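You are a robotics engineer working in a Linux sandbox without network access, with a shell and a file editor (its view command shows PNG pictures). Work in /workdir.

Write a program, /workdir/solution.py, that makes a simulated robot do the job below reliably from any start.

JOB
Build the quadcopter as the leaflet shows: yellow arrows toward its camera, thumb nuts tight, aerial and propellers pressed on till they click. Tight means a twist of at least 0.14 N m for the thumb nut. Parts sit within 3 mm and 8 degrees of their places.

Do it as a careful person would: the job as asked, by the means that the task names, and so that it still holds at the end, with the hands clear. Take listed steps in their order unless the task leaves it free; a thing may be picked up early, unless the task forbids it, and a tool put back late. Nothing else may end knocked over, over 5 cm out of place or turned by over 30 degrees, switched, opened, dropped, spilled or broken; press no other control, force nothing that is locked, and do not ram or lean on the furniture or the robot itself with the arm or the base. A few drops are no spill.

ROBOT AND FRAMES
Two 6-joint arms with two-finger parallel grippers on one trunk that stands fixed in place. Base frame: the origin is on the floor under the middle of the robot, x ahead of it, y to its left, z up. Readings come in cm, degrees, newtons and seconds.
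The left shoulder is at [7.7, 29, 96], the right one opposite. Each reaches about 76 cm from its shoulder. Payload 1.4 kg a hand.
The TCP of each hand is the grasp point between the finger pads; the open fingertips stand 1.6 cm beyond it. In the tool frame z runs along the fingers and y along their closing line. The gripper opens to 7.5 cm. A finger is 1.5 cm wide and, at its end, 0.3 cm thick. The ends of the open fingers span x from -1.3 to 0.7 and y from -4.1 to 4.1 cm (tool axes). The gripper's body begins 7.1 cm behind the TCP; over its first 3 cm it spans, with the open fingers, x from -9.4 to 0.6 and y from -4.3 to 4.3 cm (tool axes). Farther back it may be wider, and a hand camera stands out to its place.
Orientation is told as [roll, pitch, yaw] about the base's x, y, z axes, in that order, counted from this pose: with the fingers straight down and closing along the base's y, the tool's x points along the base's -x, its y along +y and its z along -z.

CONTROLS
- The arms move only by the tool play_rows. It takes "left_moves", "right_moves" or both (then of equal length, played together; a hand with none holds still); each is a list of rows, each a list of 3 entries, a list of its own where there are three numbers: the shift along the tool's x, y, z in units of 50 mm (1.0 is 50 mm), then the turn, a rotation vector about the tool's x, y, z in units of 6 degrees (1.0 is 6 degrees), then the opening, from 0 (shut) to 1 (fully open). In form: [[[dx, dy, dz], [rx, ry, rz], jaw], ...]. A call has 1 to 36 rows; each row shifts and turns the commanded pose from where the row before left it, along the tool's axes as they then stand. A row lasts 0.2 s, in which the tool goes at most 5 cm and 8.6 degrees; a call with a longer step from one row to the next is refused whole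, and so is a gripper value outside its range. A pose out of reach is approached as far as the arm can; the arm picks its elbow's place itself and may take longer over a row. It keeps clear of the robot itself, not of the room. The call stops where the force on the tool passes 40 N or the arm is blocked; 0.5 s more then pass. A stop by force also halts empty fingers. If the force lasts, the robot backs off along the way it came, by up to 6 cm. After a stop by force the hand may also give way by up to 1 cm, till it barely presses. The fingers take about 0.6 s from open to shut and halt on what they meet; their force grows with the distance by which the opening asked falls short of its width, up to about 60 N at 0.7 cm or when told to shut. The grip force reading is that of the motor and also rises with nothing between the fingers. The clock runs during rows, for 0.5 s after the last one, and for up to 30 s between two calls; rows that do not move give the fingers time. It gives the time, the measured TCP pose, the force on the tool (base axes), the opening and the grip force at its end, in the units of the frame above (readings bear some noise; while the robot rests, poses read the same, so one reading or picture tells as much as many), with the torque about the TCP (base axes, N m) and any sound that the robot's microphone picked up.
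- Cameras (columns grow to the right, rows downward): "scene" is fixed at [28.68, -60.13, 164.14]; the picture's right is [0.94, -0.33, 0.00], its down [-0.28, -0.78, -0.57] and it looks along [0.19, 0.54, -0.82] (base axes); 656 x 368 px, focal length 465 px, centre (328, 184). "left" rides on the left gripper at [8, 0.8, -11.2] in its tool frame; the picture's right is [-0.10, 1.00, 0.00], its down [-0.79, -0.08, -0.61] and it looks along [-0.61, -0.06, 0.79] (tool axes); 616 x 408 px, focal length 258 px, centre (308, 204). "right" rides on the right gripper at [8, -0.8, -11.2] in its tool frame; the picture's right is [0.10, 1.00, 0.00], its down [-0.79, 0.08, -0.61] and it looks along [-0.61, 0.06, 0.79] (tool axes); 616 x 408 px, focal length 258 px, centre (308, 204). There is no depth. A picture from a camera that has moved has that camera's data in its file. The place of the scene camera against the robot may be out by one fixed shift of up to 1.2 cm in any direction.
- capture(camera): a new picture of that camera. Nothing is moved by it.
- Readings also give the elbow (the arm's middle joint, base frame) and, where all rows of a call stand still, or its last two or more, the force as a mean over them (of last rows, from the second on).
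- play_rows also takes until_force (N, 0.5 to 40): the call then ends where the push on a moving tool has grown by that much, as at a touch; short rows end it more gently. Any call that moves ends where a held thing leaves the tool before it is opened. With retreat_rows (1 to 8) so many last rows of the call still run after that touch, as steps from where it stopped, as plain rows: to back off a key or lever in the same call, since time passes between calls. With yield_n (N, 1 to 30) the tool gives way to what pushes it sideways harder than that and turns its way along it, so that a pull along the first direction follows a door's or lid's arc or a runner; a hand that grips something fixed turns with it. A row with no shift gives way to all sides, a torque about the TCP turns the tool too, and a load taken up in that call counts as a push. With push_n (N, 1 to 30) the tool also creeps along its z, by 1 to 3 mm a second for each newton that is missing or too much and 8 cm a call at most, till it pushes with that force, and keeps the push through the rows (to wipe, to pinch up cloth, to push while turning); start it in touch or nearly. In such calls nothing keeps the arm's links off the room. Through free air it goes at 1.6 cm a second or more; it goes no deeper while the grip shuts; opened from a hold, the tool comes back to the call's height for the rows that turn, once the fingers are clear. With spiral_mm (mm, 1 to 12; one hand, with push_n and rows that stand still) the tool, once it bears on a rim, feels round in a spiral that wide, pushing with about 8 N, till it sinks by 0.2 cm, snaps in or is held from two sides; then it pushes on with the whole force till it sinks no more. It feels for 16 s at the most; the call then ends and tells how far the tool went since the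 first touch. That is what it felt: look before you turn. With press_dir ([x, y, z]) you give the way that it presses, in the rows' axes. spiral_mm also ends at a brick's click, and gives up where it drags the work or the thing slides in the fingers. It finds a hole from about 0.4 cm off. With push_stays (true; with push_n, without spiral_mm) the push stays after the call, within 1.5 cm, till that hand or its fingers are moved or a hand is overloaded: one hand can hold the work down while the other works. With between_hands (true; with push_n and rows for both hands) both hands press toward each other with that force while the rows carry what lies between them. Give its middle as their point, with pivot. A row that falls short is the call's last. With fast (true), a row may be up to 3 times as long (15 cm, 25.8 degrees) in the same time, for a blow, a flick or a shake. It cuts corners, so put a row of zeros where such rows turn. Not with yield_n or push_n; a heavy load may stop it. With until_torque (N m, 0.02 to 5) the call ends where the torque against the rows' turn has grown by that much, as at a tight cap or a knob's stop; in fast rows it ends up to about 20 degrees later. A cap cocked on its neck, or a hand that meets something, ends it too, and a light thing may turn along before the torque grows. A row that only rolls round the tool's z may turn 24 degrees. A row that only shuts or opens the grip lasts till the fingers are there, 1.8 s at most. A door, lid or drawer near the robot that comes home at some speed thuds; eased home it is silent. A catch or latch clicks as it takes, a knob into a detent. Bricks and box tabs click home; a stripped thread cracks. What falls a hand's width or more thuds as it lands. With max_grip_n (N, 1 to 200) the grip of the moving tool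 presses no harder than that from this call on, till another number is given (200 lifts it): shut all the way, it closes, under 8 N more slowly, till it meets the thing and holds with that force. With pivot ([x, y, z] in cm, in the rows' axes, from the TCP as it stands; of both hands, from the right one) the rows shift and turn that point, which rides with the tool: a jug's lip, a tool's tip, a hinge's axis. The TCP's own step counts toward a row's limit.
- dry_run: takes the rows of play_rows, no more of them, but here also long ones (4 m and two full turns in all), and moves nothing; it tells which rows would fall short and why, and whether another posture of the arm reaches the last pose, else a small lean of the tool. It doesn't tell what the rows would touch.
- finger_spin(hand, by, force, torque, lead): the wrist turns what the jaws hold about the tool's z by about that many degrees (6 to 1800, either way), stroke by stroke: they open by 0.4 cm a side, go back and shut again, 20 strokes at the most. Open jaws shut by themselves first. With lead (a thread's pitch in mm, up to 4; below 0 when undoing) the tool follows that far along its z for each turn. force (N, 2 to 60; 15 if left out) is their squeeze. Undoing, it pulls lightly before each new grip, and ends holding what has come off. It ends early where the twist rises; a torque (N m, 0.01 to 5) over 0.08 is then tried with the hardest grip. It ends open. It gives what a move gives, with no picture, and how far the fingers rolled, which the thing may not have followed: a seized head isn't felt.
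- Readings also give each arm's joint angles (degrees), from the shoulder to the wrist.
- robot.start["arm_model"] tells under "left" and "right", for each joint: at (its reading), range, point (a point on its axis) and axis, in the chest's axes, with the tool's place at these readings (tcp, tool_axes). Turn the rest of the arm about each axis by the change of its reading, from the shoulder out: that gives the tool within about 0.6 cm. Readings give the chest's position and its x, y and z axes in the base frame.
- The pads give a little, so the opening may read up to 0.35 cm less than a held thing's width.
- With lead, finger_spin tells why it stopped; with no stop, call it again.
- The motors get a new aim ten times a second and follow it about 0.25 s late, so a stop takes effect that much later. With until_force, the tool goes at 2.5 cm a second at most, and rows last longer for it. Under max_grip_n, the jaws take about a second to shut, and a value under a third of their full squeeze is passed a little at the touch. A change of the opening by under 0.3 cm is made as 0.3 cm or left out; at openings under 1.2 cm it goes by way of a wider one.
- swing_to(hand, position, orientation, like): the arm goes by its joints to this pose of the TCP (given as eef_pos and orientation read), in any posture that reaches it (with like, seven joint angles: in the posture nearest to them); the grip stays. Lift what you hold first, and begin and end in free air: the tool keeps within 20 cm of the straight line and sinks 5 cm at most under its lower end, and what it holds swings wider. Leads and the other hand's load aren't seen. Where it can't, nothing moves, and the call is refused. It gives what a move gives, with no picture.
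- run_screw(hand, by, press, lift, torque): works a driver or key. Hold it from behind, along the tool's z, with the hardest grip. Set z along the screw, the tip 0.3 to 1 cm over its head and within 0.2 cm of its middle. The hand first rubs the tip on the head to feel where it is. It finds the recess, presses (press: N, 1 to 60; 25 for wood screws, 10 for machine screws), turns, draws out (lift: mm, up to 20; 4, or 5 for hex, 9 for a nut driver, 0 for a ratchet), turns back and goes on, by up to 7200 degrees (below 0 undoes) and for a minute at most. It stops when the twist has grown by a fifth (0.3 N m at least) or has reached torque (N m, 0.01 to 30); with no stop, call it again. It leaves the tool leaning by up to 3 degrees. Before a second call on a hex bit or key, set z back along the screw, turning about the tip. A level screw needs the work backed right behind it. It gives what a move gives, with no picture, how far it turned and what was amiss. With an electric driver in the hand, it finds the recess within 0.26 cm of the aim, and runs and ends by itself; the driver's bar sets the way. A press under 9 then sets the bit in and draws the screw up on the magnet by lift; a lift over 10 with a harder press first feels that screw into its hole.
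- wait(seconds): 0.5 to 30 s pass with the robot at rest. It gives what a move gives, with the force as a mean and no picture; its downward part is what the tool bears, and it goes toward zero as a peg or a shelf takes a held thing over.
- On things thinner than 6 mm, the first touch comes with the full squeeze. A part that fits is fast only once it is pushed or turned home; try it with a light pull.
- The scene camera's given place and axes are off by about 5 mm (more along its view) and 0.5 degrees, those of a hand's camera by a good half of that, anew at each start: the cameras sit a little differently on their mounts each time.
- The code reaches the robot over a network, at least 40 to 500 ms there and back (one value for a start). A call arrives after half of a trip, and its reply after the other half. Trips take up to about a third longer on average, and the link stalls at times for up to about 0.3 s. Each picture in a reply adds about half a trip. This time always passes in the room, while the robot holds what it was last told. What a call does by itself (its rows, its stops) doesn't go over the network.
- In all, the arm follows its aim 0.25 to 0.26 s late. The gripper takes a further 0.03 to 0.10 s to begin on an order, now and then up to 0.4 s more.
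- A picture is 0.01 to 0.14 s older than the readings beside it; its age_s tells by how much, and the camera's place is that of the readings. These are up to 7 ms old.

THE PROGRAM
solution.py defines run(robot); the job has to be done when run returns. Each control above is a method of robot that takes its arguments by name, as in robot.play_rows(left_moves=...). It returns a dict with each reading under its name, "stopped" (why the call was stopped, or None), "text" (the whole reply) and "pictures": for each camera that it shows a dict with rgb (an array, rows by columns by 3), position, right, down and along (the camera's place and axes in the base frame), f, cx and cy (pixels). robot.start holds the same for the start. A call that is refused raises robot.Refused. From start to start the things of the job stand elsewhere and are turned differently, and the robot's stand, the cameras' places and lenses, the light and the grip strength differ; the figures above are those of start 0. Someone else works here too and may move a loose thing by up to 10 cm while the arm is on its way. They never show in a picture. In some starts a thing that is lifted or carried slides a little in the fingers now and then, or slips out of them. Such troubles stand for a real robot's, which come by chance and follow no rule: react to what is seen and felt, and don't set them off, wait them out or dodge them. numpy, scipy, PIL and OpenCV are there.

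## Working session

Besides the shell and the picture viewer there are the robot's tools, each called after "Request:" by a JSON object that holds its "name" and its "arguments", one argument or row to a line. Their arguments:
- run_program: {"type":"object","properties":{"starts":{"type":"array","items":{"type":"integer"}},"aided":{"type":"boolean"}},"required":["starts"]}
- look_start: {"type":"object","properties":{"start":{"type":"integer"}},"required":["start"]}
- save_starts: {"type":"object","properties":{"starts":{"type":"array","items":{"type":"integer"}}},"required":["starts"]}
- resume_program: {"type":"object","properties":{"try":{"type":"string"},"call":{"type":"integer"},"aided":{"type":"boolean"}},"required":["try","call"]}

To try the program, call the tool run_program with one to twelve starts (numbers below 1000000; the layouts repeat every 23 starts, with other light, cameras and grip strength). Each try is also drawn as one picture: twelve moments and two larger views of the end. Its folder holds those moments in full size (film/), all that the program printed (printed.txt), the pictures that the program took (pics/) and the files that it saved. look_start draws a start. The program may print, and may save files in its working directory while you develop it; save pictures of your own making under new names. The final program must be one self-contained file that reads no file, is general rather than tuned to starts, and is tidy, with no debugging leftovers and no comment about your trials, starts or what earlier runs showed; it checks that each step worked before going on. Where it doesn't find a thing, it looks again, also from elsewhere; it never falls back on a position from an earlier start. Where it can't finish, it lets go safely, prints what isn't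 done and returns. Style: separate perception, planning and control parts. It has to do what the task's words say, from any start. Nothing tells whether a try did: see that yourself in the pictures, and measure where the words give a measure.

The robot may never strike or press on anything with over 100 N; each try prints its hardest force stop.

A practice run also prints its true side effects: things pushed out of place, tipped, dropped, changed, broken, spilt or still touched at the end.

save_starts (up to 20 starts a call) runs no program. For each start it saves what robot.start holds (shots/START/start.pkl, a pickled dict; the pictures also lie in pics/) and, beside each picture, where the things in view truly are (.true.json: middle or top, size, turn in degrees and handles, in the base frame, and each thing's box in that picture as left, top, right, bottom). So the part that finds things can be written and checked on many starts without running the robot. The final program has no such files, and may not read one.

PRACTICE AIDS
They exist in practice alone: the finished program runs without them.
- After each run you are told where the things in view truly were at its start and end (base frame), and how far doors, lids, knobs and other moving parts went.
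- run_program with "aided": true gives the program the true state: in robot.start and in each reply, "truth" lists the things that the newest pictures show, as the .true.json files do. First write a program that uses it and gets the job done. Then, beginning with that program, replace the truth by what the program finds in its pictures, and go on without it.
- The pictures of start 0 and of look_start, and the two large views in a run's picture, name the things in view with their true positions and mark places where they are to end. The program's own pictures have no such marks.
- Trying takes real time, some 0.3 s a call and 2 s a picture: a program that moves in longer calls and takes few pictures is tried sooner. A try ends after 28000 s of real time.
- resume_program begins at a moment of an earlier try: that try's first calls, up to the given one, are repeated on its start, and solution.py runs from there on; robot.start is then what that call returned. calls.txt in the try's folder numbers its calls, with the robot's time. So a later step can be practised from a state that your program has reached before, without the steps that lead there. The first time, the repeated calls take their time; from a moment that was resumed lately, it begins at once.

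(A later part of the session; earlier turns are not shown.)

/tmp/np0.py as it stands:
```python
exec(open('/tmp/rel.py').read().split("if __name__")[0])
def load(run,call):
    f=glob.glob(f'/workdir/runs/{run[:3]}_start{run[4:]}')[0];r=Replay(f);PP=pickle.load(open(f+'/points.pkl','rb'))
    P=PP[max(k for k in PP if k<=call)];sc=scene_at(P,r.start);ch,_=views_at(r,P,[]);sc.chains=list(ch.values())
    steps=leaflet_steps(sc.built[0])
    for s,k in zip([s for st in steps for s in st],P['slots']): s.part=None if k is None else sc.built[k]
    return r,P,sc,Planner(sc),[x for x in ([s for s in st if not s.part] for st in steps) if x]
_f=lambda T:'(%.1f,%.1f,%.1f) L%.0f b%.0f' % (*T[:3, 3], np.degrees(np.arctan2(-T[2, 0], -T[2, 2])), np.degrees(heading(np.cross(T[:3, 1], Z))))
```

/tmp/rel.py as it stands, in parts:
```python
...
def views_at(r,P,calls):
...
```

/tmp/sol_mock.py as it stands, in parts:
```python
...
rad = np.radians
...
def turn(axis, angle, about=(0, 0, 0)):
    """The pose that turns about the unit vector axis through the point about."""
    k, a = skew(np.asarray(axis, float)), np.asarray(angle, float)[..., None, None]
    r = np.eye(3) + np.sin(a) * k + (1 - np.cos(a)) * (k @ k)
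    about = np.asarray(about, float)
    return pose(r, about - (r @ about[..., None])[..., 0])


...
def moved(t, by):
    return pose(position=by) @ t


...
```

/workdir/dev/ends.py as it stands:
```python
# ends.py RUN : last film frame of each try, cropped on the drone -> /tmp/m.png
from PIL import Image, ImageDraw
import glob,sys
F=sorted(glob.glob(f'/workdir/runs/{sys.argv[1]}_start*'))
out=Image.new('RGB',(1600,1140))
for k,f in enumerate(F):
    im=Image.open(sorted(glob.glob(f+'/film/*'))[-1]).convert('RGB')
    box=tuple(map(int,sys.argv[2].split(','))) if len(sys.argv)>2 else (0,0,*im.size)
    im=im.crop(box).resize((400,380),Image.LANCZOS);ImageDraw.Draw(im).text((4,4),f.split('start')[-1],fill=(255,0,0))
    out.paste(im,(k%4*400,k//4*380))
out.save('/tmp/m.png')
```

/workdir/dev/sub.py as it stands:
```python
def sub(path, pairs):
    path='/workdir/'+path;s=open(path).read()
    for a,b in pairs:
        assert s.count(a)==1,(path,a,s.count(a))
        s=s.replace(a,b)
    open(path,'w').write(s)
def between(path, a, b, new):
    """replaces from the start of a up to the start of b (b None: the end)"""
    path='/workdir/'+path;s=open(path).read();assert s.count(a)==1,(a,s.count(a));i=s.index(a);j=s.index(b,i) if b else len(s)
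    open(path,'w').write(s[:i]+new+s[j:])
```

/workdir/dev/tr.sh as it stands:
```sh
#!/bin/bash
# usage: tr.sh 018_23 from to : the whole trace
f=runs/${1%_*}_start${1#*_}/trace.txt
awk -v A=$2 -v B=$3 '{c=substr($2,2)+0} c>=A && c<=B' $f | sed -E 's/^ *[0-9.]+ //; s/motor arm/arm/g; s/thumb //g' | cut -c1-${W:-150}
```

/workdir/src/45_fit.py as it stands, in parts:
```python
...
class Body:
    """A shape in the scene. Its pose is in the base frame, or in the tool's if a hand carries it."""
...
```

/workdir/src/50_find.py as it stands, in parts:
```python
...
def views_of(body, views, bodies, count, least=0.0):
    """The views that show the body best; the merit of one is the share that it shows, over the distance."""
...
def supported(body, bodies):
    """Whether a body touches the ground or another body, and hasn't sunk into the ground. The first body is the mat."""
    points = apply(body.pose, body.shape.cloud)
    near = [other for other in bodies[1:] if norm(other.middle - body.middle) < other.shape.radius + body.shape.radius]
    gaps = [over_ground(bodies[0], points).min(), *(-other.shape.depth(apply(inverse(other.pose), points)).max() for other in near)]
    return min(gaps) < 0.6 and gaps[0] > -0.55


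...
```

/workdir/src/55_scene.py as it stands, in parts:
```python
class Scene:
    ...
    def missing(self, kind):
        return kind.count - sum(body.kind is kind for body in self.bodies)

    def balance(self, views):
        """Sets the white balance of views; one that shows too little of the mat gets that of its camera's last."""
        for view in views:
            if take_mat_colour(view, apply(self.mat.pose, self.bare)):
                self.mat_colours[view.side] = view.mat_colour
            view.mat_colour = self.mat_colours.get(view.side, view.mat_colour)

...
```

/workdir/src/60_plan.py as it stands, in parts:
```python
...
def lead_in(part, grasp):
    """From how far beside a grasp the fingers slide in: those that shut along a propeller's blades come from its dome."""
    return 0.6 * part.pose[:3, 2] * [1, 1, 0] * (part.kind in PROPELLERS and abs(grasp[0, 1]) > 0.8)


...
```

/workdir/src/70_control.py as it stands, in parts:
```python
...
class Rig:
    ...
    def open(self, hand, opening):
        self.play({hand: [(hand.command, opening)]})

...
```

View /tmp/m2.png

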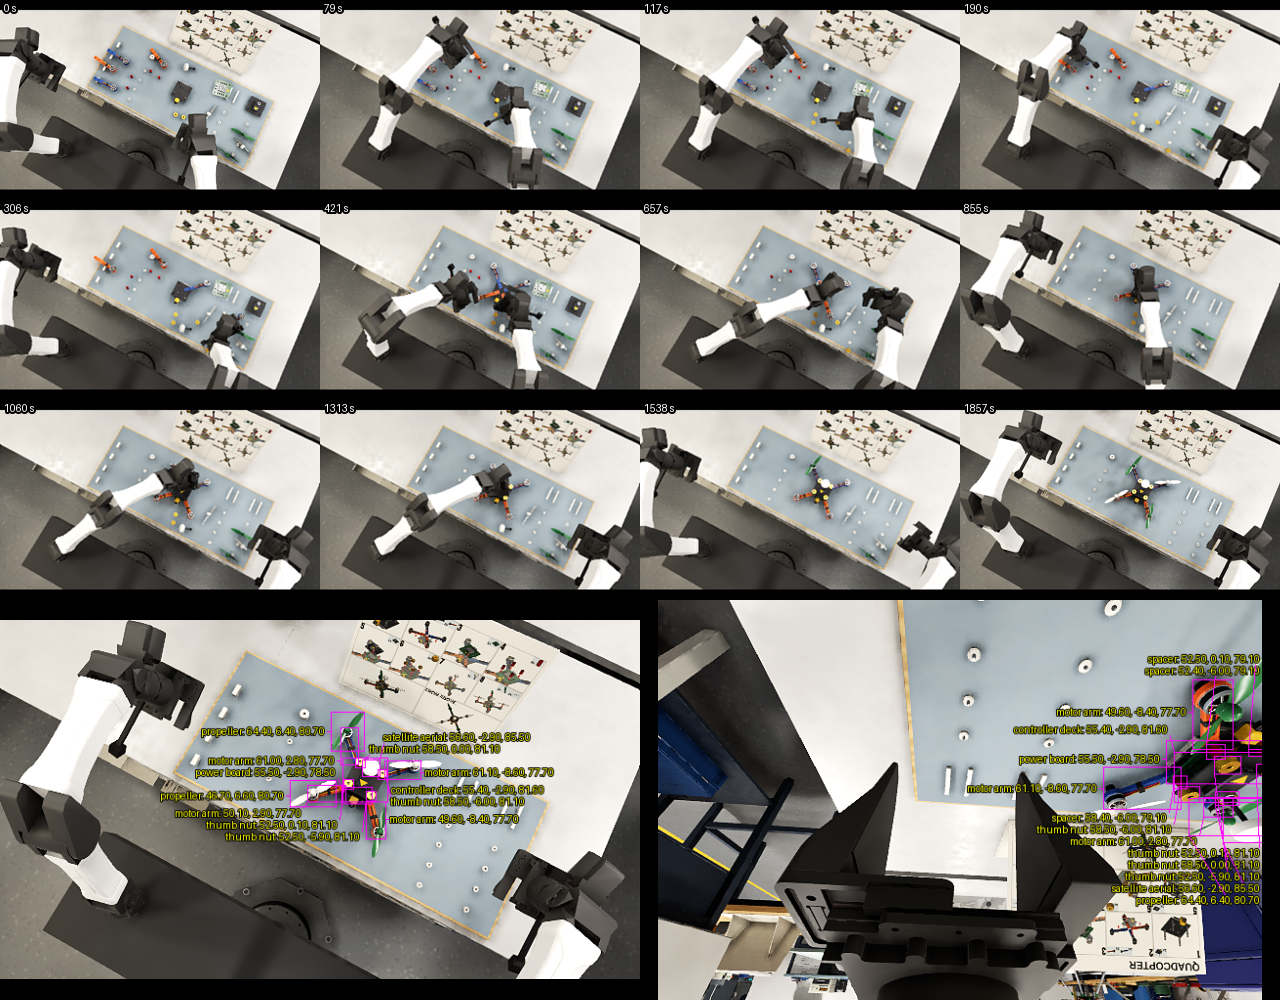

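```bash
cd /workdir; python3 dev/ends.py 026 230,70,470,298; for s in 94 95 96 97 98 145 100 147 102 103 104 105; do echo $s $(grep -E "FITTED .*(propeller|aerial)|^.{0,14}TIGHT" runs/026_start$s/trace.txt | sed -E 's/.*(FITTED|TIGHT) .*(propeller|aerial|nut) (True|False).*/\2:\3/' | sed 's/propeller/p/;s/aerial/a/;s/True/T/;s/False/F/'); done
```

```text
94 nut:T nut:T nut:T nut:T a:T p:T p:T p:T p:T
95 nut:T nut:T nut:T nut:T a:T p:T
96 nut:T nut:T nut:T nut:F nut:T a:T p:T p:T p:T
97 nut:T nut:F nut:T nut:T nut:T a:T p:T p:T p:T p:T
98 nut:T nut:T nut:T nut:T a:T p:T p:T p:T p:T
145 nut:T nut:T nut:F nut:T nut:T a:T p:T p:T p:T p:T
100 nut:T nut:T nut:T nut:T a:T p:T p:T p:T p:T
147 nut:T nut:T nut:T nut:T a:T p:T p:T p:T p:T
102 nut:T nut:T nut:T nut:T a:T p:T p:T p:T p:T
103 nut:T nut:T nut:F nut:T nut:T a:T p:T p:T p:T p:T
104 nut:T nut:T nut:T nut:T a:T p:T p:T p:T p:T
105 nut:T nut:T nut:T nut:T a:T p:T p:T p:T p:T
```

View /tmp/m.png

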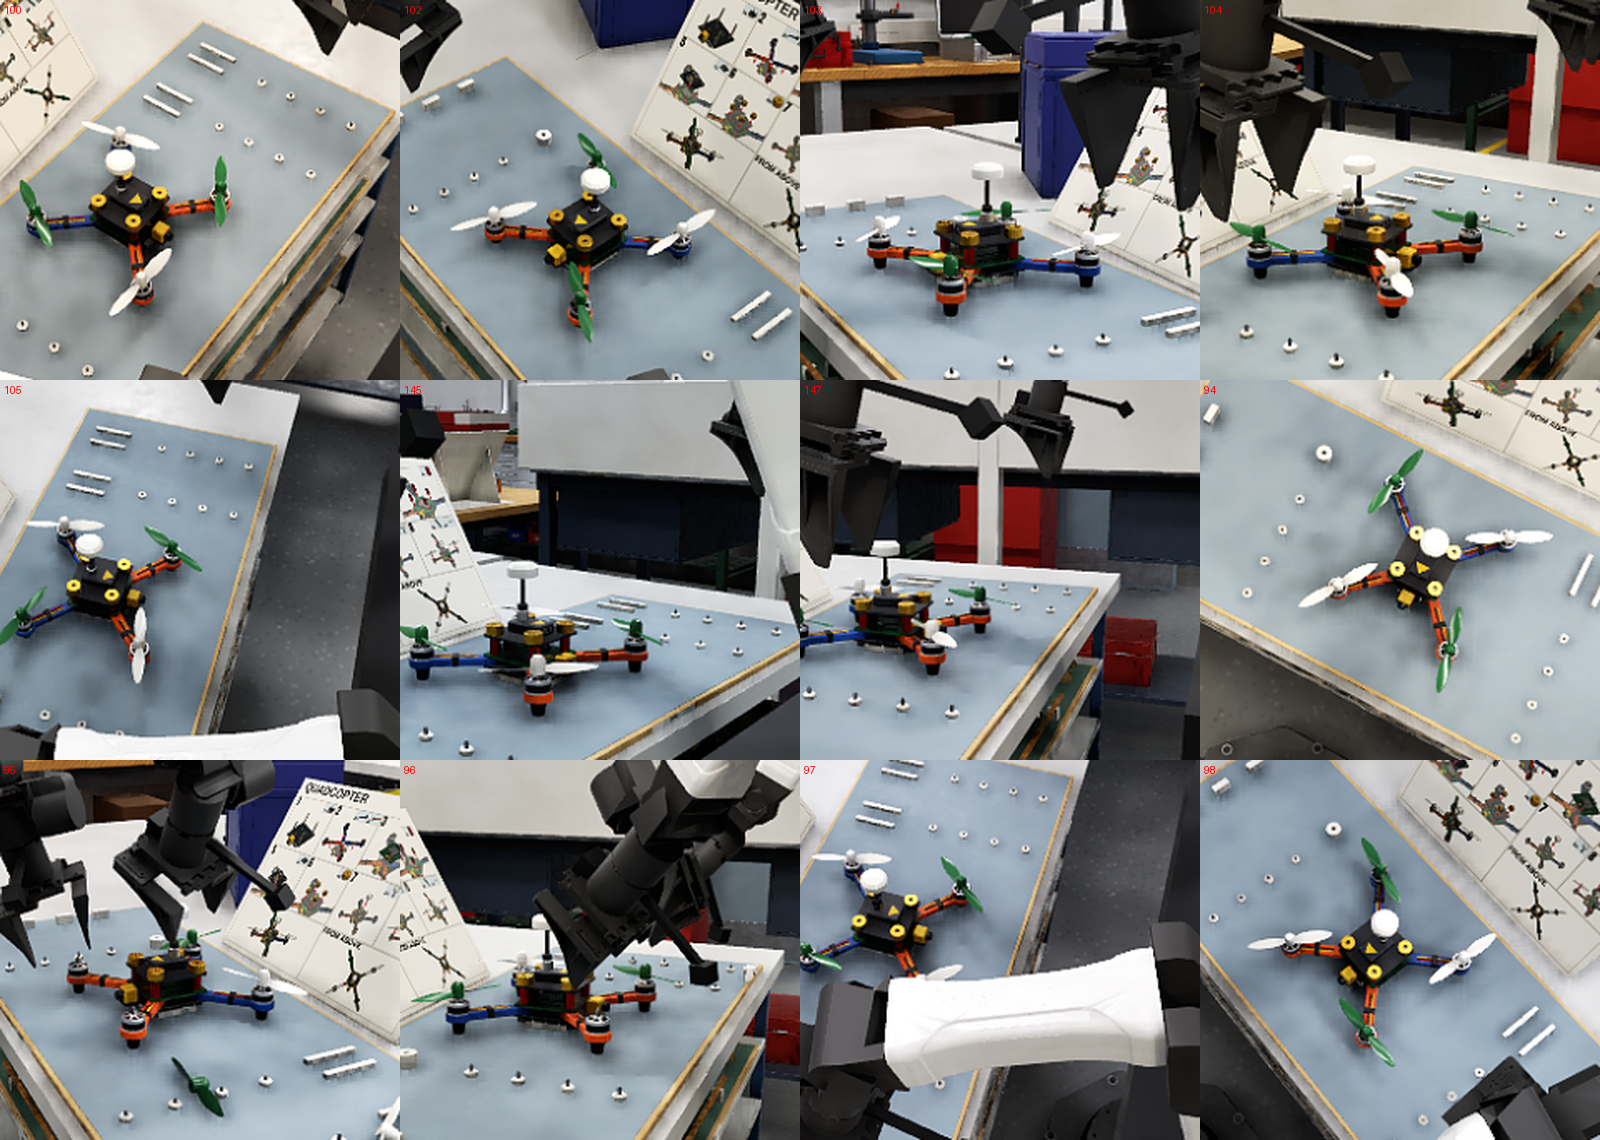

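```bash
cd /workdir; cat dev/sum.py | cut -c1-220; W=170 dev/tr.sh 026_95 759 900 | grep -vE "glide|travel left True|travel right True" | cut -c1-230
```

```text
# sum.py run : one compact line of events for each start
import re,sys,glob
for f in sorted(glob.glob(f'/workdir/runs/{sys.argv[1]}_start*/trace.txt')):
    n=f.split('start')[1].split('/')[0]
    if sys.argv[2:] and n not in sys.argv[2:]: continue
    out=[]
    for l in open(f):
        m=re.match(r'\s*([\d.]+) #(\d+) (.*)',l)
        if not m: continue
        t,c,s=m.groups();s=s.strip()
        if s.startswith('MOVE'):
            w=s.split();k=''.join(x[0] for x in re.match(r'MOVE (.*?) (left|right) \(',s).group(1).split());k={'s':'sp','a':'aer','tn':'nut','cd':'deck','pb':'brd','oma':'arm','bma':'arm'}.get(k,k)
            out.append(f' {k}{"~" if " spot " in s else ""}@{c}')
        elif 'taken False' in s: out.append('x')
        elif s.startswith('FITTED'): out.append('+')
        elif s.startswith('TIGHT'): out.append('T' if 'True' in s else 't')
        else:
            for key,sym in (('engaged False','E'),('lowered False','W'),('NOT IN','N'),('SET ASIDE','A'),('LOST','L'),('IN HAND','h'),('NO MOVE',' NM'),('!! travel','V'),('left the tool','D'),('passed its limit','F'),('o
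                if key in s: out.append(sym)
    s=''.join(out);s=re.sub(r'( \w+~?)@(\d+)(\+T?)(?= )',r'\1\3',s)
    print(n,s[:int(__import__('os').environ.get('W',700))])
#759 FITTED rear right green propeller True
#759 MOVE white propeller right (35.6,-43.5,77.0) L-47 b-150 -> (63.3,-17.0,82.6) L45 b16 rear left white propeller cost 10.1
#761 refit white propeller 0.39 [-1.2 1.3 -0.6 -0.4 -0.4 -0.2]
#769 IN HAND [-2.2 1.3 3.4 -1.7 -0.8 8.9] 0.37
#769 taken True w 1.40/1.57 [-1.6 3. 3.9 -4. 0.5 11.3]
#769 ADAPTED [-1.6 3. 3.9 -4. 0.5 11.3] rear left white propeller (62.9,-17.0,82.7) L45 b22
#773 measure [0.13 0.25] [-0.5 -0. 0.8 -0.2 -3.6 -0.2] [ 0.1 0.1 0.2 0.1 0.5 -0.4] fix [ 0.1 0.4 -0. -0.2 -0.2 -0.3] [ 2.5 0.2 0.5 -0.1 0. -0.2]
#776 measure [0.13 0.28] [ 1.4 -0.3 -0.9 0.6 0.9 -1. ] [ 0.2 0.1 0.3 -0.1 0.2 -0.3] fix [ 0.2 0.4 -0.1 -0.2 -0.2 -0.3] [ 1.3 -1.4 -0. -0. -0.1 -0.1]
#779 press 5 3 part [-2. -0.3 -3.1 -0.2 0.6 0.2] F [1.5 0.2 2.8] 
#779 engaged True
#780 !! stopped in row 4 (right hand): the held thing left the tool; the commanded pose is now the measured one
#783 SEARCH [ 64.35 -16.68 81.31]
#792 SEARCHED [ 64.35 -16.68 76. ] gone [] found [] missing [('white propeller', 1)]
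#828 SEARCHED gone [] found [('white propeller', array([ 35.68, -52.82, 76.18]), np.float64(0.76), 0.18)] missing []
#834 MOVE white propeller right (36.0,-52.9,78.1) L-0 b1 -> (63.4,-16.5,82.4) L40 b-14 rear left white propeller cost 7.4
#836 refit white propeller 0.13 [ 1. -0.1 0.4 -0.2 0.5 0.8]
#836 LOST white propeller [ 35.79 -52.82 76.21]
#836 SEARCH [ 35.79 -52.82 76.21]
#845 SEARCHED [ 35.79 -52.82 76. ] gone [] found [] missing [('white propeller', 1)]
#881 SEARCHED gone [] found [] missing [('white propeller', 1)]
#894 SEARCHED [53.44 -7.66 78.16] gone [] found [] missing [('white propeller', 1)]
#894 taken False w 7.50/1.57 
#894 MOVE white propeller right (59.4,-46.2,77.2) L44 b38 -> (42.0,-20.2,77.1) L40 b-14 spot cost 19.5
```

```bash
cd /workdir; cat src/55_scene.py; grep -n "^class Slot" -A48 src/*.py | cut -d- -f3- | cut -c1-170
```

```text
class Scene:
    """What the pictures have shown: the mat and its holders, the drone so far, and the loose and carried parts."""
    FAINT, DOUBTFUL, LIKELY, CONVINCING = 0.06, 0.09, 0.18, 0.22

    def __init__(self, views, chains):
        self.chains = list(chains.values())
        calibrate_on_features(views, chains)
        self.mat, self.holders, self.built, self.loose, self.carried = find_mat(views), [], [], [], []
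        self.bare = grid(np.arange(-16, 17.0), np.arange(-41, 42.0), [0]).reshape(-1, 3)
        self.mat_colours = {}
        self.balance(views)
        Fit(views, self.bodies, Unknowns({self.mat: self.mat.belief(1.5, 2)}, [], [])).run(30, 24, 14, 8)
        self.calibrate(views, 8, 4)
        self.holders = [Body(shape, self.mat.pose @ at) for shape, at in HOLDERS]
        evidence = self.evidence(views)
        self.built = find(BASE, 1, evidence, views, self.bodies, lifts=[0])
        evidence.explain(*self.built)
        self.find_missing(evidence, views)
        self.calibrate(views, 4, 3)
        for base in self.built:
            base.pose = shift(*base.pose[:3, 3]) @ turn(Z, heading(base.pose[:3, 0]))

    @property
    def bodies(self):
        return [self.mat, *self.holders, *self.built, *self.loose, *self.carried]

    def missing(self, kind):
        return kind.count - sum(body.kind is kind for body in self.bodies)

    def balance(self, views):
        """Sets the white balance of views; one that shows too little of the mat gets that of its camera's last."""
        for view in views:
            if take_mat_colour(view, apply(self.mat.pose, self.bare)):
                self.mat_colours[view.side] = view.mat_colour
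            view.mat_colour = self.mat_colours.get(view.side, view.mat_colour)

    def calibrate(self, views, *reaches):
        """Fits the arms' calibration and all bodies at once, with the mat level at its height."""
        level = shift(*self.mat.pose[:2, 3], MAT_TOP) @ turn(Z, heading(self.mat.pose[:3, 0]))
        beliefs = {body: body.belief(0.5, 10) for body in self.bodies}
        beliefs[self.mat] = level, np.diag(np.array([3, 3, 0.005, 1e-4, 1e-4, 0.1]) ** -2)
        Fit(views, self.bodies, Unknowns(beliefs, [view.stance for view in views], self.chains)).run(*reaches)

    def evidence(self, views):
        """What the views show on and round the mat, besides the bodies that are known."""
        corners = apply(self.mat.pose, self.mat.shape.corners)
        evidence = Evidence(views, (*corners.min(0)[:2] - [4, 8], MAT_TOP - 0.2), (*corners.max(0)[:2] + 8, MAT_TOP + 4.6))
        evidence.explain(*self.bodies[1:])
        return evidence

    def find_missing(self, evidence, views, *ways_of_lying):
        """Adds the missing parts that the views show: first those that stand out, then fainter ones."""
        for evidence.least in (0.2, 0.1):
            for kind in filter(self.missing, LOOSE_KINDS):
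                for part in find(kind, self.missing(kind), evidence, views, self.bodies, *ways_of_lying):
                    self.loose.append(part)
                    evidence.explain(part)

    def review(self, views):
        """Fits the loose parts that these views show well, and forgets those that they don't bear out."""
        for part in list(self.loose):
            best = views_of(part, views, self.bodies, 4, 1 / 60)
            if len(best) > 1 and self.refit(part, best, 0.3) < self.DOUBTFUL:
                self.loose.remove(part)

    def search(self, views):
        """Looks for the missing parts as they may lie on and round the mat."""
        self.review(views)
        self.find_missing(self.evidence(views), views)

    def search_near(self, views, place):
        """Looks for the missing parts round a place, where they may also lie aslant or on the drone."""
        self.review(views)
        top = max(apply(body.pose, body.shape.high)[2] for body in self.built) if norm(place - self.built[0].middle) < 25 else MAT_TOP + 1.6
        evidence = Evidence(views, (*place[:2] - 18, MAT_TOP - 0.2), (*place[:2] + 18, top + 4))
        evidence.explain(*self.bodies[1:])
        tilts = [np.eye(4), *(turn(axis, rad(22)) for axis in (X, -X, Y, -Y))]
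        self.find_missing(evidence, views, np.arange(-0.5, min(top - MAT_TOP, 7.2), 0.45), tilts)

    def best_fit(self, part, poses, views, shift_spread, turn_spread):
        """Fits a part from each of these poses and keeps the fit that agrees best; tells how well that is."""
        fits = []
        for part.pose in poses:
            Fit(views, self.bodies, Unknowns({part: part.belief(shift_spread, turn_spread)}, [], [])).run(round(6 + 25 * np.max(shift_spread)), 7, 4)
            fits.append((agreement(part, views, self.bodies), part.pose))
        score, part.pose = max(fits, key=lambda fit: fit[0])
        return score

    def refit(self, part, views, spread):
        """Fits a lying part, which is taken to have rolled or gone far only if that agrees clearly better; tells how well it agrees."""
        before, turns = part.pose, part.kind.lying_spread(40 * spread)
        score = self.best_fit(part, [before], views, (0.55 * spread, 0.55 * spread, 0.15), turns)
        others = part.kind.rolled(before) if score < self.CONVINCING or part.kind in PROPELLERS else []
        if score < self.CONVINCING:
            others += [moved(before, 1.5 * spread * np.array([a, b, 0])) for a, b in [(0, 0), *CORNERS]]
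        if others:
            near, rival = part.pose, self.best_fit(part, others, views, (spread, spread, 0.1), turns)
            if rival > max(1.25 * score + 0.03, self.LIKELY):
                return rival
            part.pose = near
        return score

    def relocate(self, views):
        """Follows the mat with all that lies on it, and the drone, if the views show that they have been pushed."""
        for bodies, marks in (([self.mat, *self.holders, *self.loose], 1 + len(self.holders)), (self.built, 5)):
            whole, marked = Group(bodies), Group(bodies[:marks])
            before = whole.pose
            Fit(views, self.bodies, Unknowns({marked: marked.belief((1.5, 1.5, 0.2), (2, 2, 5))}, [], [])).run(22, 14, 8, 4)
            found, marked.pose = marked.pose, before
            if norm((found - before)[:3, 3]) > 0.5 or norm(rotvec(inverse(before) @ found)) > rad(3):
                whole.pose = found

    def measure(self, beliefs, views, *reaches):
        """Fits parts together with the stances of the arms, by the drone as it stands; tells how well each agrees."""
        stances = [stance for view in views for stance in view.stances.values()]
        Fit(views, self.bodies, Unknowns(beliefs, stances, []), self.built).run(*reaches)
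        return [agreement(part, views, self.bodies) for part in beliefs]

    def find_in_hand(self, part, views):
        """Tries whether a carried part has slid or swung far between the pads; tells if the views clearly show that."""
        before, to_beat, pads = part.pose, max(agreement(part, views, self.bodies) + 0.07, self.CONVINCING), np.array([0, 0, 0.9])
        slides = [shift(x, 0, z) for x, z in ((0, 0), (0.6, 0), (-0.6, 0), (0, 0.6))]
        swings = turn(Y, rad([10, -10, 20, -20, 35, -35, 55, -55, 80, -80]), pads)
        spins = [] if part.kind.is_round else turn(part.pose[:3, 2], rad([12, -12, 30, -30]), pads)
        if self.best_fit(part, np.array([*slides, *swings, *spins]) @ before, views, (0.3, 0.06, 0.3), (3, 8, 3)) < to_beat:
            part.pose = before
        return part.pose is not before
src/20_parts.py:203:class Slot:
    """A part's place in the drone, in the axes of the part that bears it, and how far it slides on to get there.

    It is fast once its part has clicked home or has been turned tight. It keeps the tool's poses with which it was tried.
    """

    def __init__(self, name, kind, host, at, entry):
        self.name, self.kind, self.host, self.pose, self.entry = name, kind, host, at, entry
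        self.part, self.fast, self.tightenings, self.tried = None, False, 0, []

    @property
    def left_at(self):
        """How high over its seat the part is let go."""
        return THREAD_RUN if self.kind is NUT else 0

    @property
    def done(self):
        return self.part is not None and (self.fast or not (self.kind is NUT or self.kind.push))

    @property
    def goal(self):
        return (self.host.part.pose if self.host.part else self.host.goal) @ self.pose

    def holds(self, at):
        """Whether a part at this pose sits in the slot; a nut may still have to be turned down."""
        miss = inverse(self.goal) @ at
        if self.kind.is_round or self.kind.push:
            miss = min(miss @ self.kind.symmetries, key=lambda twin: -twin[2, 2])
            turned = angle_between(miss[:3, 2], Z)
        else:
            turned = norm(rotvec(miss))
        return norm(miss[:2, 3]) < 0.25 and -0.25 < miss[2, 3] < (self.entry if self.kind is NUT else 0.25) and turned < rad(6)


class Seat:
    """A slot with the spin that its part is given; it follows what the pictures show of the part that bears it."""

    def __init__(self, slot, spin):
        self.slot, self.spin = slot, spin

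    @property
    def pose(self):
        return self.slot.goal @ self.spin

    def raised(self, height):
        return self.pose @ shift(z=height)

    def height_of(self, at):
        return at[2, 3] - self.pose[2, 3]
```

```bash
cd /workdir; sed -n 40,200p src/50_find.py; cat /tmp/rel.py | head -20
```

```text
def over_ground(mat, points):
    """How high points lie over the mat, or over the table beside it."""
    return points[..., 2] - np.where(beyond_mat(mat, points) < 0, MAT_TOP, TABLE_TOP)


class Evidence:
    """For cells of space: in what share of the views each material shows where the cell is.

    The layer of the mixed material holds how much the views count. Wide white fields are left out.
    A place is suggested for a part where the least share of the views shows its materials.
    """
    CELL = 0.4

    def __init__(self, views, low, high):
        self.low, self.least = np.array(low, float), 0.2
        self.cells = grid(*(np.arange(a, b + 0.01, self.CELL) for a, b in zip(low, high))).astype(np.float32)
        points = self.cells.reshape(-1, 3)
        self.sums, self.sources = np.zeros((len(points), len(MATERIALS)), np.float32), []
        for view in views:
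            layers = cv2.GaussianBlur(shares(view.rgb / view.mat_colour, slice(None)), (5, 5), 0.9)
            layers[..., MIXED] = 1
            layers = (layers * 255 * clear_of_hands(view)[..., None]).astype(np.uint8).reshape(-1, len(MATERIALS))
            pixels, depths = view.project(points)
            rows = np.flatnonzero(view.covers(pixels, 0) & (depths > 3)).astype(np.int32)
            pixels = np.round(pixels[rows]).astype(np.int32) @ np.array([1, view.size[0]], np.int32)
            self.sums[rows] += layers[pixels] * self._weights(view, rows)
            self.sources.append((view, layers, rows, pixels))
        self._share_out()

    def _weights(self, view, rows):
        distances = norm(self.cells.reshape(-1, 3)[rows] - view.eye.astype(np.float32), axis=1, keepdims=True)
        return (25 / np.maximum(distances, 15)) ** 2 / 255

    def _share_out(self):
        self.shares = (self.sums / (self.sums[:, MIXED:] + 0.15)).T.reshape(-1, *self.cells.shape[:3]).copy()
        self.shares[WHITE] = ndimage.white_tophat(self.shares[WHITE], (13, 13, 1))

    def at(self, points, materials):
        places = (points - self.low) / self.CELL
        layers = np.broadcast_to(materials, places.shape[:-1])
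        return ndimage.map_coordinates(self.shares, [layers, *np.moveaxis(places, -1, 0)], order=1, mode="nearest")

    def explain(self, *bodies):
        """Takes out of the evidence the pixels that known bodies cover."""
        for view, layers, rows, pixels in self.sources:
            covered = silhouette(view, bodies, 1).ravel()
            hit = np.flatnonzero(covered[pixels])
            self.sums[rows[hit]] -= layers[pixels[hit]] * self._weights(view, rows[hit])
            layers[covered] = 0
        self._share_out()

    def suggest(self, kind, count, mat, lifts, tilts):
        """The likeliest poses of a kind of part that lies at one of these heights and tilts, best first."""
        template = template_of(kind)
        rests = [laid(kind.shape, tilt @ rest) for rest in kind.rests for tilt in tilts]
        proposals = sorted((item for rest in rests for item in self._proposals(template, rest, mat, lifts)), key=lambda item: -item[0])
        poses = np.array([at for _, at in proposals[:6000]])
        if not len(poses):
            return []
        scores = np.concatenate([self.rate(template, some, mat) for some in np.array_split(poses, 1 + len(poses) // 1000)])
        poses = first = self._distinct(kind, poses, scores, count, 0.7, 20)
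        random, middle = np.random.default_rng(0), shift(*kind.shape.middle)
        for size in np.geomspace(0.4, 0.08, 12):
            steps = random.normal(size=(24, 6)) * size * np.r_[[1] * 3, [1 / max(kind.shape.radius, 4)] * 3]
            steps[0] = 0
            trials = poses[:, None] @ middle @ pose(Rotation.from_rotvec(steps[:, 3:]).as_matrix(), steps[:, :3]) @ inverse(middle)
            scores = self.rate(template, trials.reshape(-1, 4, 4), mat).reshape(len(poses), -1)
            scores -= 2 / kind.shape.radius * angle_between(trials[..., 2, :3], first[:, None, 2, :3]) ** 2
            poses = trials[np.arange(len(poses)), scores.argmax(1)]
        return self._distinct(kind, poses, scores.max(1), count, 0.4, 10)

    @staticmethod
    def _distinct(kind, poses, scores, count, distance, degrees):
        """The best poses, of which none are alike and only a few stand for the same place."""
        kept = []
        for at in poses[np.argsort(-scores)]:
            crowd = [other for other in kept if abs(at[2, 2] - other[2, 2]) < 0.5 and kind.alike(at, other, 0.7 * kind.shape.radius, 181)]
            if len(crowd) < 1 + kind.shape.radius and not any(kind.alike(at, other, distance, degrees) for other in crowd):
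                kept.append(at)
            if len(kept) == count:
                break
        return np.array(kept)

    def _proposals(self, template, rest, mat, lifts):
        """For each bearing of a part that lies so, the places where the cells have its materials."""
        kind, size = template.kind, np.array(self.shares.shape[1:])
        points, materials, weights, anchor, mark = template.upper_side(rest)
        seeds = self.cells[:, :, 0][self.shares[mark].max(-1) > 1.25 * self.least] * [1, 1, 0]
        seeds = seeds[beyond_mat(mat, seeds) < (1 if mark == WHITE else 5)]
        upright = kind.is_round and abs(rest[2, 2]) > 0.99
        bearings = np.linspace(0, 2 * np.pi, 1 if upright else round(12 + 4 * kind.shape.radius), endpoint=False)
        strides = np.array([size[1] * size[2], size[2], 1])
        for lift in lifts if len(seeds) else []:
            places = seeds[self.at(seeds + (anchor[2] + lift) * Z, mark) > self.least]
            starts = np.round((places - self.low * [1, 1, 0]) / self.CELL).astype(int) @ strides
            for at in shift(z=lift) @ turn(Z, bearings) @ shift(*-anchor[:2]) if len(places) else []:
                steps = np.round((apply(at, points) - self.low * Z) / self.CELL).astype(int)
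                steps[:, 2] = np.clip(steps[:, 2], 0, size[2] - 1)
                scores = self.shares.take(starts[:, None] + (steps @ strides + materials * size.prod()), mode="clip") @ weights
                for _ in range(12 if upright else 6):
                    if scores.max() > self.least:
                        yield scores.max(), moved(at @ rest, places[scores.argmax()])
                        scores[norm(places - places[scores.argmax()], axis=1) < 2] = 0

    def rate(self, template, poses, mat):
        """How much more of each of a part's materials the views show on it than round it, at these poses."""
        middles, points = apply(poses, template.kind.shape.middle), apply(poses, template.points).astype(np.float32)
        shown, counted = np.zeros((2, len(poses), 2, len(template.weights)), np.float32)
        for view, layers, *_ in self.sources:
            (pixels, depths), distances = view.project(middles), norm(middles - view.eye, axis=1)
            rows = np.flatnonzero(view.covers(pixels, -10) & (depths > 3) & (distances < 48))
            towards = ((view.eye - middles[rows])[:, None] @ poses[rows, :3, :3])[:, 0]
            roles = template.roles[np.argmax(towards @ template.DIRECTIONS.T, 1)]
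            pixels = view.project(points[rows])[0] + 0.5
            weights = roles * (view.covers(pixels, 0) * (25 / distances[rows, None]) ** 2 / 255)[:, None].astype(np.float32)
            cells = (pixels.astype(np.int32) @ np.array([1, view.size[0]], np.int32)) * len(MATERIALS)
            shown[rows] += (weights * layers.take(cells + template.materials, mode="clip")[:, None]) @ template.groups
            counted[rows] += (weights * layers.take(cells + MIXED, mode="clip")[:, None]) @ template.groups
        on, off = np.moveaxis(shown / (counted + 4), 1, 0)
        sunk = np.maximum(-0.2 - over_ground(mat, apply(poses, template.kind.shape.corners[::3])).min(1), 0)
        return (on - off) @ template.weights - 0.2 * sunk


class Template:
    """Points on and round the faces of each of a part's materials.

    The roles tell, for each direction of view, which of them show that material and which don't.
    """
    DIRECTIONS = unit(np.random.default_rng(0).normal(size=(240, 3)))

    def __init__(self, kind):
        shape, random = kind.shape, np.random.default_rng(0)
        self.kind, self.skin = kind, shape.materials[shape.skin_faces]
        self.skin[np.bincount(self.skin)[self.skin] < 10] = MIXED
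        own, areas = np.unique(self.skin[self.skin != MIXED], return_counts=True)
        self.weights = areas ** 0.3 / np.sum(areas ** 0.3)
        self.materials = np.repeat(own, (40 + 160 * self.weights).astype(int))
        self.points = np.array([random.choice(shape.skin_points[self.skin == material]) for material in self.materials])
        self.points[::2] += 0.7 * unit(random.normal(size=self.points[::2].shape))
        self.groups = (self.materials[:, None] == own).astype(np.float32)
        faces = np.array([shape.cast(self.points + 30 * way, np.tile(-way, (len(self.points), 1)))[1] for way in self.DIRECTIONS])
        met = np.where(faces < 0, MAT, shape.materials[faces])
        self.roles = np.stack([met == self.materials, (met != self.materials) & (met != MIXED)], 1)

    def upper_side(self, rest):
        """Points in the faces that show as the part lies so, with their materials and weights, and the
        middle and the material of the most telling ones."""
        shape = self.kind.shape
        normals = shape.normals[shape.skin_faces]
        rows = np.flatnonzero((normals @ rest[2, :3] > -0.3) & (self.skin != MIXED))
        groups = {material: rows[self.skin[rows] == material] for material in np.unique(self.skin[rows])}
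        rows = np.concatenate([group[::1 + len(group) // 40] for group in groups.values()])
        points, materials = apply(rest, shape.skin_points[rows] - 0.1 * normals[rows]), self.skin[rows]
        weights = np.bincount(materials)[materials] ** -1.0
        mark = YELLOW if YELLOW in groups else self.kind.colour
        telling = points[materials == mark]
        return points, materials, weights / weights.sum(), telling[norm(telling - telling.mean(0), axis=1).argmin()], mark


template_of = functools.cache(Template)

exec(open('/workdir/dev/env.py').read());exec(open('/workdir/dev/data.py').read())
import re
KIND={k.name:k for k in LOOSE_KINDS+[BASE]}
def scene_at(P,start):
    unpack=lambda B:[Body(KIND[n].shape,p,c,KIND[n]) for n,p,c in B]
    sc=Scene.__new__(Scene)
    sc.mat,sc.holders=Body(MAT_SHAPE,P["mat"]),[Body(s,p) for (s,_),p in zip(HOLDERS,P["holders"])]
    sc.built,sc.loose,sc.carried,sc.mat_colours=unpack(P["built"]),unpack(P["loose"]),unpack(P["carried"]),P["colours"]
    sc.bare=grid(np.arange(-16,17.0),np.arange(-41,42.0),[0]).reshape(-1,3)
    return sc
def views_at(r,P,calls):
    ch={k:Chain(r.start,k) for k in SIDES}
    for k,v in zip(SIDES,P['hands']): ch[k].calibration=v[0]
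    V=[];st=None;last=None
    for c in calls:
        j=max(i for i in range(c) if 'clock' in r.L[i][2] and r.L[i][0]!='capture')
        if j!=last:
            d=r.L[j][2];st={k:Stance(ch[k],read_pose(d,k),read_joints(d,k),d[k+'_width'],np.eye(4)) for k in SIDES};last=j
        (side,pic),=r.load(c)['pictures'].items()
        V.append(View(pic,side,st))
```

```bash
cd /workdir; grep -n "^def agreement" -A32 src/*.py | cut -d- -f3- | cut -c1-170; sed -n '/^def views_of/,$p' src/50_find.py | cut -c1-170; sed -n 20,26p /tmp/rel.py; grep -n "heard\|Dropped" src/70_control.py
```

```text
src/50_find.py:227:def agreement(body, views, bodies):
    """How well the colours and the edges in the views bear the body out, from 0 to 1."""
    colours, materials, edges = [], [], []
    for view in views:
        stage = Stage(view, bodies)
        pixels, own, _ = shown_skin(stage, body)
        outline = Outline(stage, body, 2)
        if len(pixels) and len(outline.rows):
            colours.append(shares(view.colours(pixels[None])[0], own))
            materials.append(own)
            edges.append(outline.misses(0.8)[2][outline.clear])
    if not colours:
        return 0.0
    colours, materials, edges = map(np.concatenate, (colours, materials, edges))
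    known = materials != MIXED
    if not known.any() or not len(edges):
        return 0.0
    return float(np.average(colours[known], weights=np.bincount(materials)[materials[known]] ** -0.4) * edges.mean())


def clash(a, b):
    """Whether two bodies claim the same space. A part may rest on a holder, or be put over its pin."""
    if norm(a.middle - b.middle) > a.shape.radius + b.shape.radius:
        return False
    depths = [one.shape.depth(apply(inverse(one.pose) @ other.pose, other.shape.cloud)) for one, other in ((b, a), (a, b))]
    return max(np.mean(d > -0.1) for d in (depths if b.kind else depths[:1])) > 0.2


def supported(body, bodies):
    """Whether a body touches the ground or another body, and hasn't sunk into the ground. The first body is the mat."""
    points = apply(body.pose, body.shape.cloud)
    near = [other for other in bodies[1:] if norm(other.middle - body.middle) < other.shape.radius + body.shape.radius]
    gaps = [over_ground(bodies[0], points).min(), *(-other.shape.depth(apply(inverse(other.pose), points)).max() for other in near)]
def views_of(body, views, bodies, count, least=0.0):
    """The views that show the body best; the merit of one is the share that it shows, over the distance."""
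    merits = []
    for view in views:
        middle = apply(body.seen_at(view), body.shape.middle)
        pixel, depth = view.project(middle)
        near = depth > 3 and view.covers(pixel, -view.focal * body.shape.radius / depth)
        merits.append(shown_skin(Stage(view, bodies), body, 30)[2] / norm(middle - view.eye) if near else 0)
    return [views[k] for k in np.argsort(merits)[::-1][:count] if merits[k] > max(0.25 * max(merits), least)]


def agreement(body, views, bodies):
    """How well the colours and the edges in the views bear the body out, from 0 to 1."""
    colours, materials, edges = [], [], []
    for view in views:
        stage = Stage(view, bodies)
        pixels, own, _ = shown_skin(stage, body)
        outline = Outline(stage, body, 2)
        if len(pixels) and len(outline.rows):
            colours.append(shares(view.colours(pixels[None])[0], own))
            materials.append(own)
            edges.append(outline.misses(0.8)[2][outline.clear])
    if not colours:
        return 0.0
    colours, materials, edges = map(np.concatenate, (colours, materials, edges))
    known = materials != MIXED
    if not known.any() or not len(edges):
        return 0.0
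    return float(np.average(colours[known], weights=np.bincount(materials)[materials[known]] ** -0.4) * edges.mean())


def clash(a, b):
    """Whether two bodies claim the same space. A part may rest on a holder, or be put over its pin."""
    if norm(a.middle - b.middle) > a.shape.radius + b.shape.radius:
        return False
    depths = [one.shape.depth(apply(inverse(one.pose) @ other.pose, other.shape.cloud)) for one, other in ((b, a), (a, b))]
    return max(np.mean(d > -0.1) for d in (depths if b.kind else depths[:1])) > 0.2


def supported(body, bodies):
    """Whether a body touches the ground or another body, and hasn't sunk into the ground. The first body is the mat."""
    points = apply(body.pose, body.shape.cloud)
    near = [other for other in bodies[1:] if norm(other.middle - body.middle) < other.shape.radius + body.shape.radius]
    gaps = [over_ground(bodies[0], points).min(), *(-other.shape.depth(apply(inverse(other.pose), points)).max() for other in near)]
    return min(gaps) < 0.6 and gaps[0] > -0.55


def find(kind, wanted, evidence, views, bodies, lifts=(-0.5, 0, 0.4, 0.8), tilts=(np.eye(4),)):
    """Up to so many parts of a kind that the views show besides the known bodies."""
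    def fitted(body, best):
        Fit(best, bodies + [body], Unknowns({body: body.belief(0.5, 10)}, [], [])).run(round(5 + kind.shape.radius), 8, 5, 3)
        return [(agreement(body, best, bodies + [body]), body)] if supported(body, bodies) else []

    tried, found = [], []
    for at in evidence.suggest(kind, 16 + 4 * wanted, bodies[0], lifts, tilts):
        body = Body(kind.shape, at, kind=kind)
        sure = [other for score, other in found if score > 0.28]
        if len(sure) == wanted:
            break
        if any(clash(body, other) for other in sure):
            continue
        best = views_of(body, views, bodies + [body], 6)
        tried += fitted(body, best)
        if kind in PROPELLERS and tried and tried[-1][1] is body and tried[-1][0] > 0.12:
            tried += [item for other in kind.rolled(body.pose) for item in fitted(Body(kind.shape, other, kind=kind), best)]
        found = []
        for score, body in sorted(tried, key=lambda item: -item[0]):
            if score > 0.15 and not any(clash(body, other) for other in bodies[1:] + [other for _, other in found]):
                found.append((score, body))
    return [body for _, body in found[:wanted]]


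def find_mat(views):
    """The mat, as the oblong of its size that holds the most of the colour at the middle of the table."""
    middle = grid(np.arange(42, 70.0), np.arange(-30, 31.0), [MAT_TOP]).reshape(-1, 3)
    evidence = Evidence([view for view in views if take_mat_colour(view, middle)], (26, -66, MAT_TOP), (88, 66, MAT_TOP))
    field, found = evidence.shares[MAT, :, :, 0] + 2 * evidence.shares[WOOD, :, :, 0], []
    for bearing in rad(np.arange(-20, 21, 1.0)):
        corners = apply(turn(Z, bearing), MAT_SHAPE.corners)[:, 1::-1] / Evidence.CELL + 120
        oblong = cv2.fillConvexPoly(np.zeros((241, 241), np.float32), cv2.convexHull(np.round(corners).astype(np.int32)), 1)
        held = cv2.filter2D(field - 0.3, -1, oblong / oblong.sum(), borderType=cv2.BORDER_CONSTANT)
        found.append((held.max(), bearing, evidence.cells.reshape(-1, 3)[held.argmax()]))
    _, bearing, centre = max(found, key=lambda item: item[0])
    return Body(MAT_SHAPE, moved(turn(Z, bearing), centre))
        V.append(View(pic,side,st))
    return ch,V
if __name__=='__main__':
  for f in sys.argv[1:]:
    r=Replay(f);PP=pickle.load(open(f+'/points.pkl','rb'))
    for m in re.findall(r'#(\d+) INSPECTED (\d)',open(f+'/trace.txt').read())[::2]:
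        c=int(m[0]);calls=[i for i in range(c-7,c+1) if r.L[i][0]=='capture'][-4:]
5:class Dropped(Exception):
95:        self.robot, self.heard = robot, ""
136:        self.heard += str(reply.get("heard", ""))
143:                raise Dropped(hand)
```

```bash
cd /workdir; cat > /tmp/e4.py <<'EOF'
exec(open('/workdir/dev/sub.py').read())
sub('src/55_scene.py',[('''    def best_fit(self,''','''    def search_slots(self, views, slots):
        """Looks for the missing parts on these open slots, where they may hang at any height and spin."""
        for slot in (slot for slot in slots if self.missing(slot.kind)):
            part = Body(slot.kind.shape, slot.goal, kind=slot.kind)
            self.loose.append(part)
            spins = turn(Z, rad(np.arange(0, 180 if slot.kind in PROPELLERS else 1, 15)))
            poses = [moved(slot.goal @ spin, height * Z) for height in np.arange(0.15, slot.entry + 0.2, 0.6) for spin in spins]
            best = views_of(part, views, self.bodies, 5)
            score = self.best_fit(part, poses, best, (0.1, 0.1, 0.3), (3, 3, 10)) if best else 0
            if score < self.LIKELY or not supported(part, [body for body in self.bodies if body is not part]):
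                self.loose.remove(part)

    def best_fit(self,''')])
EOF
python3 /tmp/e4.py; cat > /tmp/ss.py <<'EOF'
exec(open('/tmp/np0.py').read())
import sys
def test(run,c,n=6,kinds=None):
    r,P,sc,pl,steps=load(run,c-1)
    calls=[i for i in range(c-20,c+1) if r.L[i][0]=='capture'][-n:]
    ch,V=views_at(r,P,calls);sc.balance(V);sc.carried=[]
    slots=steps[0]
    for s in slots:
        keep=list(sc.loose);sc.loose=[p for p in sc.loose if p.kind is not s.kind]
        bf=sc.best_fit;out=[]
        sc.best_fit=lambda p,*a:(out.append((bf(p,*a),p)),out[-1][0])[1]
        t=time.time();sc.search_slots(V,[s]);del sc.best_fit
        print(run,c,s.name,'entry',s.entry,[('%.2f'%a,(p.pose-s.goal)[:3,3].round(2),p in sc.loose) for a,p in out],'%.1fs'%(time.time()-t),flush=True);sc.loose=keep
for a in sys.argv[1:]:
    run,c,*n=a.split(':');test(run,int(c),*map(int,n))
EOF
python3 /tmp/ss.py 026_95:792 026_95:894:8; grep -E "SEARCHED \[" runs/026_start*/trace.txt | awk '{gsub(/\[/,"[ ");print}' | grep -E "SEARCHED \[ +(4[5-9]|5|6[0-5])" | cut -c6-150 | head -40
```

```text
026_95 792 front left green propeller entry 0.8200000000000003 [('0.01', array([-0.03, -0.23,  0.91]), False)] 0.8s
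026_95 792 front right white propeller entry 0.8200000000000003 [('0.06', array([-0.17, -0.01,  0.41]), False)] 1.1s
026_95 792 rear left white propeller entry 0.8200000000000003 [('0.49', array([-0.01,  0.05,  0.24]), True)] 1.1s
026_95 894 front left green propeller entry 0.8200000000000003 [('0.00', array([-0.18,  0.01,  0.21]), False)] 1.3s
026_95 894 front right white propeller entry 0.8200000000000003 [('0.02', array([ 0.32,  0.06, -0.08]), False)] 1.1s
026_95 894 rear left white propeller entry 0.8200000000000003 [('0.33', array([-0.14,  0.05,  0.21]), True)] 1.3s
026_start100/trace.txt:1401.6 #714 SEARCHED [ 64.34 0.9 76. ] gone [ ] found [ ('green propeller', array([ 64.34, -0.49, 78.62]), np.float64(-0.0
026_start100/trace.txt:1594.6 #844 SEARCHED [ 51.88 22.62 76. ] gone [ ] found [ ('green propeller', array([ 52.44, 25.26, 75.98]), np.float64(1.
026_start102/trace.txt: 100.7 #48 SEARCHED [ 46.48 -1.4 76. ] gone [ ] found [ ('white propeller', array([ 46.52, -1.31, 75.85]), np.float64(-0.0
026_start102/trace.txt: 183.3 #97 SEARCHED [ 54.31 49.35 76. ] gone [ ] found [ ('blue motor arm', array([ 50.42, 45.19, 76.48]), np.float64(-0.9
026_start102/trace.txt: 336.2 #194 SEARCHED [ 46.52 21.63 76. ] gone [ ] found [ ('blue motor arm', array([ 44.89, 20.52, 78.11]), np.float64(1.0
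026_start102/trace.txt: 582.6 #372 SEARCHED [ 45.04 14.56 76. ] gone [ ] found [ ('spacer', array([ 42.33, 14.2 , 76.11]), np.float64(0.36), 0.35
026_start102/trace.txt:1722.7 #954 SEARCHED [  57.09 -16.59 76. ] gone [ ] found [ ('green propeller', array([  57.75, -13.58, 76.12]), np.float6
026_start103/trace.txt: 809.4 #461 SEARCHED [ 55.18 12.84 76. ] gone [ ] found [ ('controller deck', array([ 55.16, 12.8 , 76.46]), np.float64(1.
026_start104/trace.txt: 339.3 #252 SEARCHED [ 45.34 17.27 76. ] gone [ ] found [ ('orange motor arm', array([ 52.42, 18.51, 76.27]), np.float64(0
026_start104/trace.txt: 623.5 #459 SEARCHED [ 51.24 12.41 76. ] gone [ ] found [ ('orange motor arm', array([ 51.51, 11.44, 78.35]), np.float64(0
026_start145/trace.txt: 565.6 #406 SEARCHED [  45.45 -14.24 76. ] gone [ ] found [ ('controller deck', array([  45.38, -14.19, 76.5 ]), np.float6
026_start145/trace.txt:1611.5 #905 SEARCHED [  48.09 -24.28 76. ] gone [ ] found [ ('white propeller', array([  39.54, -41.44, 77.28]), np.float6
026_start147/trace.txt: 475.0 #301 SEARCHED [ 58.75 2.92 76. ] gone [ ] found [ ('power board', array([ 56.73, 3.04, 80.72]), np.float64(0.84), 0
026_start147/trace.txt: 716.1 #476 SEARCHED [  59.86 -12.39 76. ] gone [ ] found [ ('controller deck', array([  59.77, -12.12, 76.47]), np.float6
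026_start94/trace.txt: 255.6 #168 SEARCHED [ 45.21 3.67 76. ] gone [ 'thumb nut'] found [ ('blue motor arm', array([ 42.67, -1.62, 76.91]), np.fl
026_start94/trace.txt: 464.7 #328 SEARCHED [ 60.61 -6.65 76. ] gone [ ] found [ ('power board', array([ 65.26, -5.88, 77.63]), np.float64(0.95), 
026_start94/trace.txt: 536.4 #368 SEARCHED [ 65.46 -5.9 76. ] gone [ ] found [ ('power board', array([ 67.14, -5.81, 76.02]), np.float64(1.0), 0.
026_start94/trace.txt:1545.8 #900 SEARCHED [  45.06 -41. 76. ] gone [ ] found [ ('white propeller', array([  45.15, -40.79, 75.93]), np.float64(-
026_start94/trace.txt:1666.7 #975 SEARCHED [ 59.5 -3.34 76. ] gone [ ] found [ ] missing [ ('white propeller', 1)]
026_start95/trace.txt: 157.8 #65 SEARCHED [  47.22 -15.7 76. ] gone [ ] found [ ('thumb nut', array([  40.75, -22.4 , 76.04]), np.float64(1.0), 0
026_start95/trace.txt:1679.6 #686 SEARCHED [ 65.5 18.75 76. ] gone [ ] found [ ('aerial', array([ 65.36, 18.64, 76.43]), np.float64(0.28), 0.27)]
026_start95/trace.txt:1887.3 #792 SEARCHED [  64.35 -16.68 76. ] gone [ ] found [ ] missing [ ('white propeller', 1)]
026_start95/trace.txt:2101.3 #894 SEARCHED [ 53.44 -7.66 78.16] gone [ ] found [ ] missing [ ('white propeller', 1)]
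026_start98/trace.txt: 136.7 #70 SEARCHED [  56.52 -20.53 76. ] gone [ ] found [ ('white propeller', array([  73.56, -39.29, 78.06]), np.float64(
```

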